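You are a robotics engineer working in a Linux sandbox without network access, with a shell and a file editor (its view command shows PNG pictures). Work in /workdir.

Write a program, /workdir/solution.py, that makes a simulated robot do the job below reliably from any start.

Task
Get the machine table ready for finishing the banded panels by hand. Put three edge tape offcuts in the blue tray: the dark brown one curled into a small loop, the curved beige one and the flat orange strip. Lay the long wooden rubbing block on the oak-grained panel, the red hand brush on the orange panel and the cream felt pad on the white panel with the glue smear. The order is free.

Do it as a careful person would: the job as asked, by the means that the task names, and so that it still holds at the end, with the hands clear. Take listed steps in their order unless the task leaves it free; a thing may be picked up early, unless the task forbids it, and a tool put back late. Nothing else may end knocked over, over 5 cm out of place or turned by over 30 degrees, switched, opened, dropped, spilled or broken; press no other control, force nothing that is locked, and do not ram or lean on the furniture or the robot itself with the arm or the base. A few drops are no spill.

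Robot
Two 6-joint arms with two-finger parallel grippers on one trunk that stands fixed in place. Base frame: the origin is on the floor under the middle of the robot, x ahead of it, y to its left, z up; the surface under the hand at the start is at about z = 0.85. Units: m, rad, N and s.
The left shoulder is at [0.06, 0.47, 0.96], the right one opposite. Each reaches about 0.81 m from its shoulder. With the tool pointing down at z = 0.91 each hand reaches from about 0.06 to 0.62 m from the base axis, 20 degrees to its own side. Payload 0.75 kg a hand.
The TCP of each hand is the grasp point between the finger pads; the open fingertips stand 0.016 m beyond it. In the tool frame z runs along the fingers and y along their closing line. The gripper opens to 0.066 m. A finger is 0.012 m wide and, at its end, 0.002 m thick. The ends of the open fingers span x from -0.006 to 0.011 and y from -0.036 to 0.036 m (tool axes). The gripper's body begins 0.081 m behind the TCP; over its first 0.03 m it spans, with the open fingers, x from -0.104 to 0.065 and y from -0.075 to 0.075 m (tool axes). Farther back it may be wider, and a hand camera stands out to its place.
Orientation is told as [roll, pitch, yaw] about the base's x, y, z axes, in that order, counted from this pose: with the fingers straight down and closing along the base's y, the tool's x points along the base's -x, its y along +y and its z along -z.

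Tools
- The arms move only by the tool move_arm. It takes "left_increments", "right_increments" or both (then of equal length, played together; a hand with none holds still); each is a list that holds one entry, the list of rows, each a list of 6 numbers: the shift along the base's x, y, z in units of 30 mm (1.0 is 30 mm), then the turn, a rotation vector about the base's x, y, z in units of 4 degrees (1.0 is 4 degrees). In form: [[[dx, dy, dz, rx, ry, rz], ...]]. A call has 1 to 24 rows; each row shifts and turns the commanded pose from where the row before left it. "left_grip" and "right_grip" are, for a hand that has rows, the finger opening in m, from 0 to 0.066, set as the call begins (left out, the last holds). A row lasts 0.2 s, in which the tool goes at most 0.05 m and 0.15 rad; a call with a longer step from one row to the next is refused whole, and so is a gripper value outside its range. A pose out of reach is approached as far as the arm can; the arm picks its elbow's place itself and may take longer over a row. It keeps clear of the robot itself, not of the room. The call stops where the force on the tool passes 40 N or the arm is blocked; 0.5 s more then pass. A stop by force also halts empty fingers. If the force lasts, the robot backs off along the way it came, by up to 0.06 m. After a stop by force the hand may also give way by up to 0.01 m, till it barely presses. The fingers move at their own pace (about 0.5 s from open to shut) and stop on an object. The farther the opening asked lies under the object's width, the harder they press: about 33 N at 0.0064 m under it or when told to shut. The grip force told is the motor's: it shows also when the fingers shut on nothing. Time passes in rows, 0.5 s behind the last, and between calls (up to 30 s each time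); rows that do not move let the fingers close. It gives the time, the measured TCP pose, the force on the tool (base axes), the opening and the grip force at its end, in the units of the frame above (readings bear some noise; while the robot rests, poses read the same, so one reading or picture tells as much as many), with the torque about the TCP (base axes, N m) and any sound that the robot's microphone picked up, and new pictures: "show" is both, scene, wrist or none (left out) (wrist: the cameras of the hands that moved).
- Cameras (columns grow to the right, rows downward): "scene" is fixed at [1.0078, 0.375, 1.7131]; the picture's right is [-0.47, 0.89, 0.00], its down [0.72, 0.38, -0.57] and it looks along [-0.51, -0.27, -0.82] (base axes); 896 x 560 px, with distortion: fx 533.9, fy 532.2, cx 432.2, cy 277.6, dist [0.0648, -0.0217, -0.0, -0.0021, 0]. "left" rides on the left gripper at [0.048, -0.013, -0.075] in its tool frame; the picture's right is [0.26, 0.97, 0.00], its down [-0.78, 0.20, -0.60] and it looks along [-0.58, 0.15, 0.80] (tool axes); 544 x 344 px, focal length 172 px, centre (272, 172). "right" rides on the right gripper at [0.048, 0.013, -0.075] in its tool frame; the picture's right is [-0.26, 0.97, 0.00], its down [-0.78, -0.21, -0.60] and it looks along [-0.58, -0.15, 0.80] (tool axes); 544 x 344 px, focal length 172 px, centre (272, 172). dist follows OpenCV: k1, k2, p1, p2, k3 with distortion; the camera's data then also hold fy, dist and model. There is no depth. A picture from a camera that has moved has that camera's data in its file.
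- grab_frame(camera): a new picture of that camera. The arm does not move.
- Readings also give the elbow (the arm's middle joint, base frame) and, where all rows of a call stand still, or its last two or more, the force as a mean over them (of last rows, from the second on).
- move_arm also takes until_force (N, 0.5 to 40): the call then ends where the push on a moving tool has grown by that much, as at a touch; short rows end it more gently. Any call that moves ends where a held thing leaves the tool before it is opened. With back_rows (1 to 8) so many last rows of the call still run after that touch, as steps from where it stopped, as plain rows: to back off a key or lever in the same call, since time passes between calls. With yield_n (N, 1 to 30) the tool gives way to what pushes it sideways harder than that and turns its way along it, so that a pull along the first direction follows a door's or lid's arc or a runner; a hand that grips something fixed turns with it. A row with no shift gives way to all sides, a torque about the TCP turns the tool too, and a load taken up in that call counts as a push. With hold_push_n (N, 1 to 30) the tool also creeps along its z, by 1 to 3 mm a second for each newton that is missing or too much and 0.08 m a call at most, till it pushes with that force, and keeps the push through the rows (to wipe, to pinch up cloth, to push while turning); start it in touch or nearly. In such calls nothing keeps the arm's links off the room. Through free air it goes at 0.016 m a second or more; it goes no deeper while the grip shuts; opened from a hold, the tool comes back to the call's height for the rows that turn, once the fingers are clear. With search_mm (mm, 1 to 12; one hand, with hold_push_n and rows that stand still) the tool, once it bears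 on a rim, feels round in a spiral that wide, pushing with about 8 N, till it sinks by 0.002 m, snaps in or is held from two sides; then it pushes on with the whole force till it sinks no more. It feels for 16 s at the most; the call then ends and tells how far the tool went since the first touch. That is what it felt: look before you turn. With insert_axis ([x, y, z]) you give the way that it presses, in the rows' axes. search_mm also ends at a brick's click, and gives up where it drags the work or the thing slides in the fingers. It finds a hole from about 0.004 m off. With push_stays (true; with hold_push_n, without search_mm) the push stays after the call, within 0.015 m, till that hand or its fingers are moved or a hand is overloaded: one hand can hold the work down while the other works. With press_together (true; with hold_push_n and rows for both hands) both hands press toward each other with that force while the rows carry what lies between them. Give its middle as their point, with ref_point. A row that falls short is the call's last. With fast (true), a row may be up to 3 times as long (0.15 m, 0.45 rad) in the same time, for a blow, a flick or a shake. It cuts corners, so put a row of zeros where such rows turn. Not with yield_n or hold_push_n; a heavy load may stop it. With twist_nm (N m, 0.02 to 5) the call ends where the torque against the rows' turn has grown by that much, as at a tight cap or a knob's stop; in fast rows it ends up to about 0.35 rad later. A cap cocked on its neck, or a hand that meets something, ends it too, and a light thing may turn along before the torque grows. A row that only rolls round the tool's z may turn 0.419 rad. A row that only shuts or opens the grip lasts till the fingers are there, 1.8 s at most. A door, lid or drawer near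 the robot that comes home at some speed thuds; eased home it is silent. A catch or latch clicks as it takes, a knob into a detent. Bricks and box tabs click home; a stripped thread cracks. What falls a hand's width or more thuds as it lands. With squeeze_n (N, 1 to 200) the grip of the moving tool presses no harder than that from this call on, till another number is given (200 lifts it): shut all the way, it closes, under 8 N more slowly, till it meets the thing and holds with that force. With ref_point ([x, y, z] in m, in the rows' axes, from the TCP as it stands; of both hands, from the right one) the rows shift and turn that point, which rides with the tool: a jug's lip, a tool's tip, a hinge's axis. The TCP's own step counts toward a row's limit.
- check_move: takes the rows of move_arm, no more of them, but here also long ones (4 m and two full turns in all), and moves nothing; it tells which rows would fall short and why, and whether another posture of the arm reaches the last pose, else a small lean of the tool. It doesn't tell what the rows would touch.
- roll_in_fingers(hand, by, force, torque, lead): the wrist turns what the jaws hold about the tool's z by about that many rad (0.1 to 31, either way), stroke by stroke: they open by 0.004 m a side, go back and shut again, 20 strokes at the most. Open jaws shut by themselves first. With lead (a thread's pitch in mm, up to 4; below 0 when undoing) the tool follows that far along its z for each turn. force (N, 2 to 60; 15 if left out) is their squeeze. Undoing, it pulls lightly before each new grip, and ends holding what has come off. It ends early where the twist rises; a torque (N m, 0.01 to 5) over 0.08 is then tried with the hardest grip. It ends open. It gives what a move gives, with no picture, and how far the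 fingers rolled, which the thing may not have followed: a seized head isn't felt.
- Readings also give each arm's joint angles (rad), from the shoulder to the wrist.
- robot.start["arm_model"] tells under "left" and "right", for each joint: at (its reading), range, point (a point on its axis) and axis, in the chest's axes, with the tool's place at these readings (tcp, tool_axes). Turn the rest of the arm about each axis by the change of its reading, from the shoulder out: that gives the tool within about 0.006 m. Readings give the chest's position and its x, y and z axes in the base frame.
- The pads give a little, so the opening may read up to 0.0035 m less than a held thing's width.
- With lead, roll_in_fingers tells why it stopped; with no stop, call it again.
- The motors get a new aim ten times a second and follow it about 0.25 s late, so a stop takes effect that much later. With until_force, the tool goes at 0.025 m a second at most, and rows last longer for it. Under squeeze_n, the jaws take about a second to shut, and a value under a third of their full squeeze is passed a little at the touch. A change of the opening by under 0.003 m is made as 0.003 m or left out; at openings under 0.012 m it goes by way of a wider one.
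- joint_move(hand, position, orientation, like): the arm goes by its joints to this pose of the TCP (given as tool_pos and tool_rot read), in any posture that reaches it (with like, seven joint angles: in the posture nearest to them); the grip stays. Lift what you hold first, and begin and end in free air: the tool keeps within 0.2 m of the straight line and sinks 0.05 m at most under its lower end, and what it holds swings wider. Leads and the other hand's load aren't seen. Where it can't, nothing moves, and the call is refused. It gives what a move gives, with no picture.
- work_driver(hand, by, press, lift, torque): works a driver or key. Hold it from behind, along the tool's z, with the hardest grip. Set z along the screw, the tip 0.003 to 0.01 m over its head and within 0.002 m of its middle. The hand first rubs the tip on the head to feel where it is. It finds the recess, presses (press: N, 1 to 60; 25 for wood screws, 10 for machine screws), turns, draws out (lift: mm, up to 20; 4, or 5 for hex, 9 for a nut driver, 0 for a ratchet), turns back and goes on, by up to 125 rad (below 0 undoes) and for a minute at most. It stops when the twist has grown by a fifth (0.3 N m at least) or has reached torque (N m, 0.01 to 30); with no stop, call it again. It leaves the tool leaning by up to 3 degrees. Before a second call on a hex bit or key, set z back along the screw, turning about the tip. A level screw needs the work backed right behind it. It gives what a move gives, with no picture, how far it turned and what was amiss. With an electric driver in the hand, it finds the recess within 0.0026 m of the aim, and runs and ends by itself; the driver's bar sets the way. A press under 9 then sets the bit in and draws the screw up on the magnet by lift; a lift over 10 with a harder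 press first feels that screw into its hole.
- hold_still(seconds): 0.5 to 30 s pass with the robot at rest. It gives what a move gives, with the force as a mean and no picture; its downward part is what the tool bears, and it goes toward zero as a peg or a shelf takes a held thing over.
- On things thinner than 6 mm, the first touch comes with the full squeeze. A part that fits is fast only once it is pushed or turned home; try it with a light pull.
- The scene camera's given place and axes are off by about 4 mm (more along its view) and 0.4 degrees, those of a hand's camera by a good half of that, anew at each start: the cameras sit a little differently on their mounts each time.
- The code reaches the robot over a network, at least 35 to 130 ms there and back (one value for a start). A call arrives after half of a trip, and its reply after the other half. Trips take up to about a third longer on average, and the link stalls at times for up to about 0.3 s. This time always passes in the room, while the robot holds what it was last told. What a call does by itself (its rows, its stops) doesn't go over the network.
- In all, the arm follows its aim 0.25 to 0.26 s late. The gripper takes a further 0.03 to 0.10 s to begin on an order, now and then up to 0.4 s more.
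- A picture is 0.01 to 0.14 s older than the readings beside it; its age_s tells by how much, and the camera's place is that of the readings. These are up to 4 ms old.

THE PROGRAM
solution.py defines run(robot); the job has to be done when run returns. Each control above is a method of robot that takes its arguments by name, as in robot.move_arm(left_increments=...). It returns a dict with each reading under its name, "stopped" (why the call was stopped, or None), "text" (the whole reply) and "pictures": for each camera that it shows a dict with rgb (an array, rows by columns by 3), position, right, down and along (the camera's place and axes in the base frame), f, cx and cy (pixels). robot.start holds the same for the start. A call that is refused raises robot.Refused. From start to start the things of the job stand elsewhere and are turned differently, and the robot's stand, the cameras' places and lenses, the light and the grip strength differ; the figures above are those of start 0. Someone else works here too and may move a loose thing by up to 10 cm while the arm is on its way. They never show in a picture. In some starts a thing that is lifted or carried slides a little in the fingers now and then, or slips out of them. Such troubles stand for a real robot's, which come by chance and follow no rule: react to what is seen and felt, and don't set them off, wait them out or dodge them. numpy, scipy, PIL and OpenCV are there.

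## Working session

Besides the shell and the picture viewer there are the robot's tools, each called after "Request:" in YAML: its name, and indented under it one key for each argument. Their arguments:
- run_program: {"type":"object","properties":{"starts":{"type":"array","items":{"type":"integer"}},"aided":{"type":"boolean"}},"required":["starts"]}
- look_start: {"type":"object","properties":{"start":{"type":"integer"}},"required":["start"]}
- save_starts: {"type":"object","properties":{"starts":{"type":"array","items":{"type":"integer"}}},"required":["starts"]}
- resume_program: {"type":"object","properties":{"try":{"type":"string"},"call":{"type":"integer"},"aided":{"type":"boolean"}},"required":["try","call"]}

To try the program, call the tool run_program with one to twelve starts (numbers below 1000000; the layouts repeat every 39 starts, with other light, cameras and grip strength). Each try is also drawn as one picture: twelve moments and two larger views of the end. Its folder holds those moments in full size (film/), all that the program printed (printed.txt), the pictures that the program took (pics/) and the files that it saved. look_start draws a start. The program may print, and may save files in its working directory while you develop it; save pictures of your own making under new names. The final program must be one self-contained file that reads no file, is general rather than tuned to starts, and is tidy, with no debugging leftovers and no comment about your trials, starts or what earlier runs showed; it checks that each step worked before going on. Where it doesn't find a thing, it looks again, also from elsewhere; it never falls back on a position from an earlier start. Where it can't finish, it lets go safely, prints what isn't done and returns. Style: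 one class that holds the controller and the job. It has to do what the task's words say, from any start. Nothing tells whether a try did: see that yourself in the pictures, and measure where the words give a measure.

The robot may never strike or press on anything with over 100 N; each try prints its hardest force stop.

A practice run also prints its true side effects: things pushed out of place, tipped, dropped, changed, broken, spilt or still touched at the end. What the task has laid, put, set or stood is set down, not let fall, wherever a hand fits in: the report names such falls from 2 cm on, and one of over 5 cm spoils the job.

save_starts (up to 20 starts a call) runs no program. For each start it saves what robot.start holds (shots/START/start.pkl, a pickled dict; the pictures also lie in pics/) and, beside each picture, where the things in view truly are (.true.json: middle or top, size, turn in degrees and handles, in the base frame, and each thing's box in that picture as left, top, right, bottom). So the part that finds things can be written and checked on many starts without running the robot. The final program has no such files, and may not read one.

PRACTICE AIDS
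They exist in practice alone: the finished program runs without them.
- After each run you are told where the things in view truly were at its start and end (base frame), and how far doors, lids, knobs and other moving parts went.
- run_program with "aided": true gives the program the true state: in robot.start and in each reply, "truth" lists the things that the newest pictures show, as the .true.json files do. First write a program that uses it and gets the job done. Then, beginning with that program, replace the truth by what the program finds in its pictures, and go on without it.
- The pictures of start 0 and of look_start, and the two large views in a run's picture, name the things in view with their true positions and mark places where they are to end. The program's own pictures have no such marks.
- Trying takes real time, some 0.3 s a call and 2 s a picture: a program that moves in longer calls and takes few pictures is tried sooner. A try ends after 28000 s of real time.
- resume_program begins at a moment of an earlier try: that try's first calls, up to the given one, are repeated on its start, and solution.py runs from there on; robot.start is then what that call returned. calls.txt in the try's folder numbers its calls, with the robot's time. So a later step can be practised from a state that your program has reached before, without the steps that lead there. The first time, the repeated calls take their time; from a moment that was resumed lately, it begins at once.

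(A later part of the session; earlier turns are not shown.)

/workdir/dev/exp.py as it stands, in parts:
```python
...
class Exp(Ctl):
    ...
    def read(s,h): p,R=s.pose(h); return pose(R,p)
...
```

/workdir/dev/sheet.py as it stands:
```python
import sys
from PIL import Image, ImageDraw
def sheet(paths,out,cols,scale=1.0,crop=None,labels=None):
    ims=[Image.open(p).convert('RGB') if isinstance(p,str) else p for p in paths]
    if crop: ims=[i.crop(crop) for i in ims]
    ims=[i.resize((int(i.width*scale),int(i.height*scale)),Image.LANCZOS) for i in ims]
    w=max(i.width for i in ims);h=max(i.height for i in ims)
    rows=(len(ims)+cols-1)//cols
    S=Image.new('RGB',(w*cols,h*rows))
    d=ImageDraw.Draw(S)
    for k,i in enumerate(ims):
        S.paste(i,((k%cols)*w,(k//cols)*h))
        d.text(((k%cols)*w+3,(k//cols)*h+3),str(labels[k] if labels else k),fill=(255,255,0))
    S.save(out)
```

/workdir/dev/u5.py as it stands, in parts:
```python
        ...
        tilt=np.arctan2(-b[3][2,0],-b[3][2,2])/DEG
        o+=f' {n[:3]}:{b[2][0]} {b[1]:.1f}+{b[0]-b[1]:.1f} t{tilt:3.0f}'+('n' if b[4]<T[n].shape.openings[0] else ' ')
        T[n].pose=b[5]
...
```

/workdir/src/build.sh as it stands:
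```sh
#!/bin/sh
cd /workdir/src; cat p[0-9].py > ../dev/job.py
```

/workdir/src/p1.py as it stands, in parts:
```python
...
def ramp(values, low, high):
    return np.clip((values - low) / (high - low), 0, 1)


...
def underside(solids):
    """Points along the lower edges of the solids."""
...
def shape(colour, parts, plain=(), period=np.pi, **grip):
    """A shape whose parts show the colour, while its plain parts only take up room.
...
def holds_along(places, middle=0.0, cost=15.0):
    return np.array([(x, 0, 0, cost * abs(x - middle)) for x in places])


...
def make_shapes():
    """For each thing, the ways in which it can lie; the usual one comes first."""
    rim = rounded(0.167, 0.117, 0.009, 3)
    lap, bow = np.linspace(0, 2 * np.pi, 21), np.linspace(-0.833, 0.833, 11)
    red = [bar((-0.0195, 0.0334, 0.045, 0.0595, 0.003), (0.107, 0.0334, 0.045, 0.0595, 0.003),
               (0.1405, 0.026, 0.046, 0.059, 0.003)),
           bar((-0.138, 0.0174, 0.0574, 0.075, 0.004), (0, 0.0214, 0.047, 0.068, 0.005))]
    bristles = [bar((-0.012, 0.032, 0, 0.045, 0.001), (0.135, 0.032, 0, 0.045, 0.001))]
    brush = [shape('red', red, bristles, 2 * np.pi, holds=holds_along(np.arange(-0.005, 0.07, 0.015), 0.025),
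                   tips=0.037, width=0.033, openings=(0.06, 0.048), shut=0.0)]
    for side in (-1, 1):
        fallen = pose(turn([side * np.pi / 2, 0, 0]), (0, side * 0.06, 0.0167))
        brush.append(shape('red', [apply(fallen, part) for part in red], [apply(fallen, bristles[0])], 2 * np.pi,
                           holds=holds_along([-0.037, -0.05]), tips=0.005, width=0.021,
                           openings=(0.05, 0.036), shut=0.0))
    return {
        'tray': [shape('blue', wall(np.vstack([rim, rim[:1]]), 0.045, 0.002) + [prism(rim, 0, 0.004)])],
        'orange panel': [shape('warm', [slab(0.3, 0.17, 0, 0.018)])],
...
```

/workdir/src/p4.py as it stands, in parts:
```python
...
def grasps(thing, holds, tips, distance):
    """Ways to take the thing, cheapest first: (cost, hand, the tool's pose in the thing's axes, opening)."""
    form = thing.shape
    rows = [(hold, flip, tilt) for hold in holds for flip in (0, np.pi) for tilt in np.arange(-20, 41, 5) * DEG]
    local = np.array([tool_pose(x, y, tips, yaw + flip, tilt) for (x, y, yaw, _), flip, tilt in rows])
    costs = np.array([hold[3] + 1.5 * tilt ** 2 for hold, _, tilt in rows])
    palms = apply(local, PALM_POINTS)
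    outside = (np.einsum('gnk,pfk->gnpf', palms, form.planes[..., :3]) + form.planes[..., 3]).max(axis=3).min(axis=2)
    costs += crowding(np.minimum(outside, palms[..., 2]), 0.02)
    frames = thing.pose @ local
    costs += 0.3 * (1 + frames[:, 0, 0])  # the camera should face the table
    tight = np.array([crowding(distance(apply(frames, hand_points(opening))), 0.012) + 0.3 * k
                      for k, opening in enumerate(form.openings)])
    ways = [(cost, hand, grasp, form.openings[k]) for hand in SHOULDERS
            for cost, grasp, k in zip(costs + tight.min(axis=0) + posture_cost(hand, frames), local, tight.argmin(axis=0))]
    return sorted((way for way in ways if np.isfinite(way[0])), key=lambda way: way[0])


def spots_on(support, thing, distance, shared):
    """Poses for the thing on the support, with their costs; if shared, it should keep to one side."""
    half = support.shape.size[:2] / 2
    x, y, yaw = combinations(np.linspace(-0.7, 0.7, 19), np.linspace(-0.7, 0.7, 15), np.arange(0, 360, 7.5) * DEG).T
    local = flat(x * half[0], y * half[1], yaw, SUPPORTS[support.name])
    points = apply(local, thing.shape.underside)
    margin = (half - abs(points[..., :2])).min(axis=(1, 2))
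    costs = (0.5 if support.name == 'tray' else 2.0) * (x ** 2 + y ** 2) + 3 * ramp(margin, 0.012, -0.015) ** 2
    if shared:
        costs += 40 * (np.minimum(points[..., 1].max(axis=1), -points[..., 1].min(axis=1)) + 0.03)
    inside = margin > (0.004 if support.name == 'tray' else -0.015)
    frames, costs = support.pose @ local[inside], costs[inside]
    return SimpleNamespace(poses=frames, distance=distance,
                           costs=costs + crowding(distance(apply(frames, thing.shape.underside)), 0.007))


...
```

View /workdir/view/p0.png

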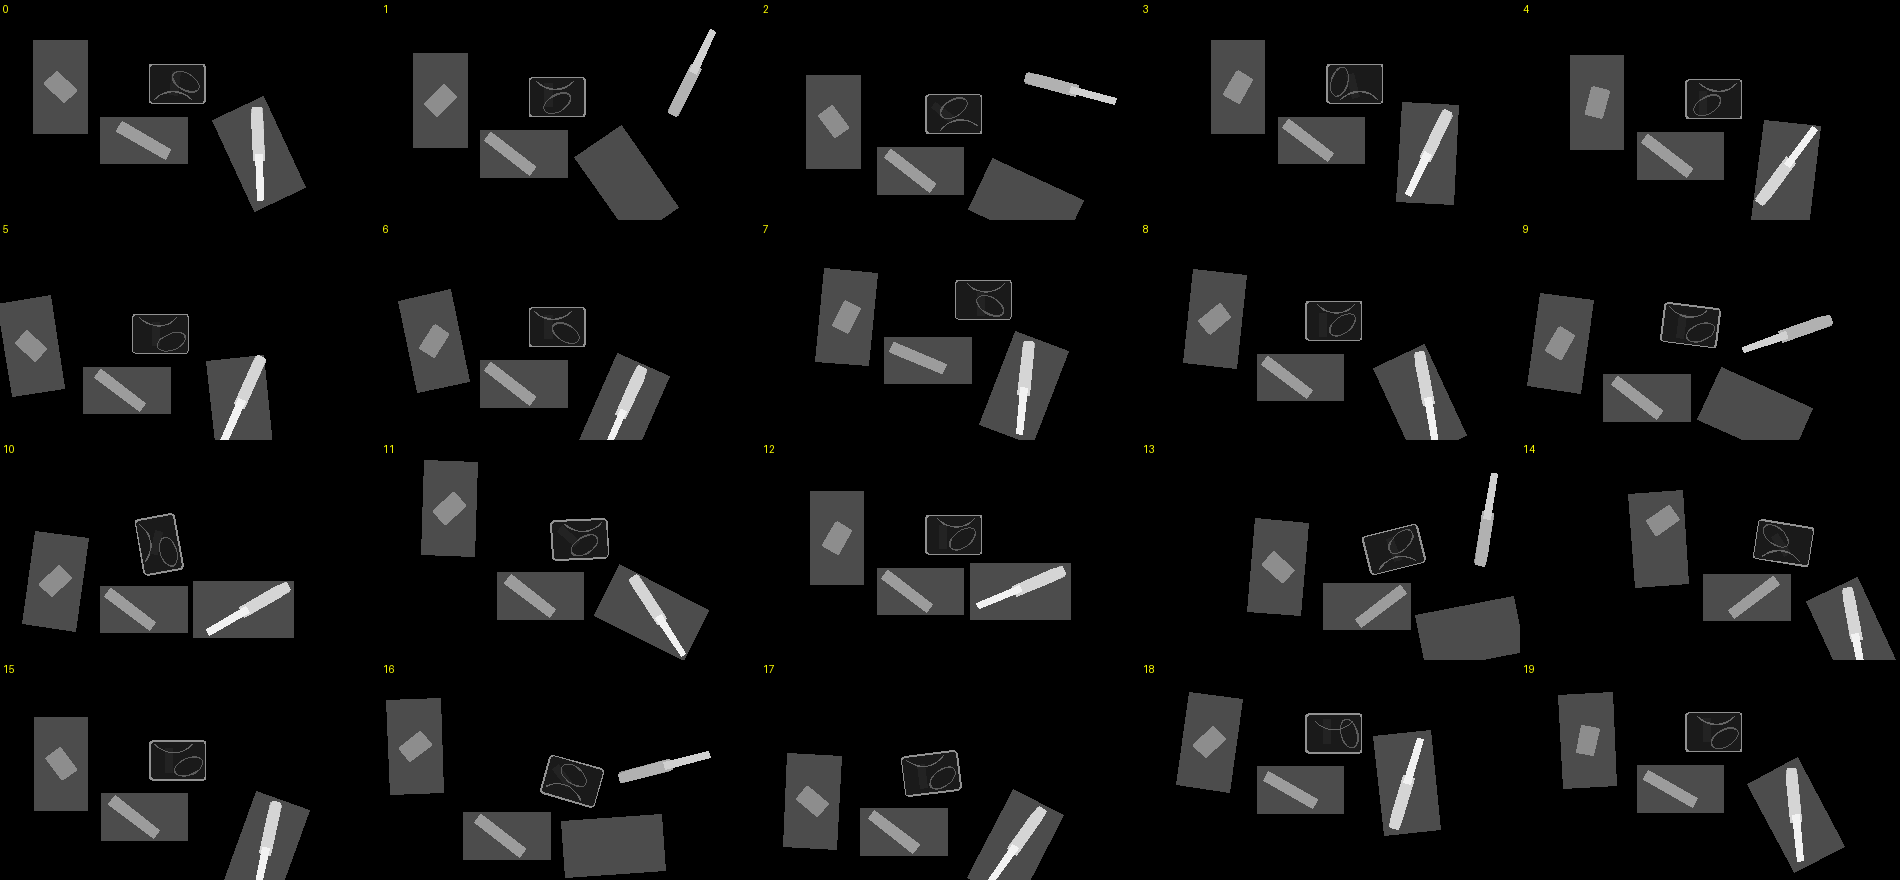

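```bash
cd /workdir/src && python3 - <<'EOF'
s=open('p1.py').read()
s=s.replace('''holds=holds_along(np.arange(-0.005, 0.07, 0.015), 0.025),
                   tips=0.037, width=0.033,''','''tips=0.042, width=0.02,
                   holds=holds_along([-0.07, -0.055, -0.04, -0.003, 0.01, 0.025, 0.04, 0.055, 0.07, 0.085], 0.025),''')
open('p1.py','w').write(s)
s=open('p4.py').read()
s=s.replace("np.arange(-20, 41, 5)","np.arange(-25, 51, 5)")
s=s.replace('''    margin = (half - abs(points[..., :2])).min(axis=(1, 2))
    costs = (0.5 if support.name == 'tray' else 2.0) * (x ** 2 + y ** 2) + 3 * ramp(margin, 0.012, -0.015) ** 2
''','''    margins = (half - abs(points[..., :2])).min(axis=2)
    margin = margins[:, thing.shape.underside[:, 2] < 0.002].min(axis=1)
    costs = (0.5 if support.name == 'tray' else 3.0) * (x ** 2 + y ** 2) + 3 * ramp(margin, 0.012, -0.015) ** 2 \\
        + 3 * ramp(margins.min(axis=1), 0.005, -0.12)
''')
open('p4.py','w').write(s)
EOF
./build.sh; cd ../dev; sed -i "s/o+=f' {n\[:3\]}:{b\[2\]\[0\]}/o+=(f' x{b[3][0,3]:.3f}' if n=='brush' else '')+f' {n[:3]}:{b[2][0]}/" u5.py
export OMP_NUM_THREADS=1 OPENBLAS_NUM_THREADS=1; (python3 u5.py 1 2 9 13 16 21 29 5 23 30 > /tmp/a.txt 2>&1 &  python3 u5.py 31 35 27 11 25 32 > /tmp/b.txt 2>&1; wait); cat /tmp/a.txt /tmp/b.txt
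```

```text
 1 x-0.071 bru:l 1.9+1.6 t 30  blo:r 0.8+0.8 t 30  pad:r 0.1+0.5 t -0  str:r 0.0+0.3 t -0  cur:r 0.1+1.0 t 10  loo:l 0.4+0.8 t-25  4s
 2 x-0.072 bru:l 2.6+4.2 t 35  blo:r 2.0+0.9 t 40  pad:r 0.3+0.5 t -0  str:r 1.0+0.9 t 30  cur:l 0.8+1.2 t 35  loo:l 0.8+0.3 t 20  5s
 9 x0.089 bru:l 3.1+6.2 t 50  blo:r 1.5+1.1 t 35  pad:r 0.0+0.4 t -0  str:r 0.0+0.4 t  5  cur:r 0.0+1.2 t -5  loo:l 0.8+1.1 t 30  5s
13 x-0.071 bru:l 1.9+1.6 t 30  blo:l 1.2+1.3 t 35  pad:r 0.5+0.4 t 25  str:l 0.0+0.3 t -0  cur:l 0.1+0.9 t -0  loo:l 0.0+0.5 t -0  4s
16 x-0.072 bru:l 2.6+1.7 t 35  blo:r 1.6+1.1 t 35  pad:r 0.0+0.4 t -0  str:r 1.1+1.3 t 30  cur:r 0.8+1.6 t 35  loo:r 1.1+0.6 t 25  6s
21 x-0.072 bru:l 2.6+0.9 t 35  blo:r 1.0+0.9 t-25  pad:r 0.0+0.3 t -0  str:r 0.0+0.4 t  5  cur:r 0.2+0.9 t 10  loo:l 0.5+0.6 t 30  4s
29 x0.089 bru:l 2.7+2.9 t 50  blo:r 1.7+1.5 t 40  pad:r 0.0+0.3 t -0  str:r 0.2+0.5 t 20  cur:r 0.5+1.2 t 20  loo:l 1.3+1.6 t 40  6s
 5 x-0.071 bru:l 2.0+1.1 t 30  blo:r 1.2+0.8 t 30  pad:r 0.3+0.4 t -0  str:r 0.0+0.4 t  5  cur:r 0.1+1.0 t-10  loo:l 1.1+2.7 t 40  6s
23 x-0.071 bru:l 1.9+0.9 t 30  blo:r 0.9+0.9 t 35  pad:r 0.2+0.4 t -0  str:r 0.0+0.3 t -0  cur:r 1.2+1.0 t -5n loo:r 0.2+0.4 t 20  4s
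30 x-0.056 bru:l 1.7+0.8 t 30  blo:r 1.5+0.8 t-15n pad:r 0.1+0.5 t -0  str:r 0.0+0.3 t -0  cur:r 0.1+0.9 t -5  loo:l 0.2+0.7 t-20  4s
31 x-0.071 bru:l 2.0+1.1 t 30  blo:r 1.2+0.8 t 30  pad:r 0.4+0.4 t -0  str:r 0.0+0.4 t  5  cur:r 0.1+1.1 t 10  loo:r 1.1+0.5 t 25  5s
35 x-0.071 bru:l 1.9+2.6 t 30  blo:r 1.0+1.0 t 30  pad:r 0.0+0.3 t -0  str:r 0.3+1.1 t-25  cur:l 0.1+0.9 t -5  loo:l 0.5+0.4 t 15  5s
27 x0.088 bru:l 2.2+0.8 t 40  blo:r 0.7+0.8 t 30  pad:r 6.3+0.5 t 15  str:r 0.0+0.3 t -0  cur:r 0.1+1.2 t -0  loo:l 1.0+1.8 t 35  5s
11 x0.088 bru:l 2.2+1.2 t 45  blo:r 1.1+1.1 t 35  pad:r 0.1+0.4 t -0  str:r 0.3+1.4 t-25  cur:l 0.3+1.0 t-15  loo:l 0.5+0.4 t 20  5s
25 x-0.071 bru:l 2.0+0.9 t 30  blo:r 1.7+0.9 t 35  pad:r 0.0+0.3 t -0  str:r 0.0+0.3 t -0  cur:r 0.2+0.8 t  5  loo:r 1.1+0.5 t 30  4s
32 x-0.056 bru:l 1.7+0.6 t 30  blo:r 1.6+1.0 t 35  pad:r 0.0+0.4 t -0  str:r 0.0+0.4 t  5  cur:r 0.1+1.1 t-10  loo:r 0.8+0.3 t 25  5s
```

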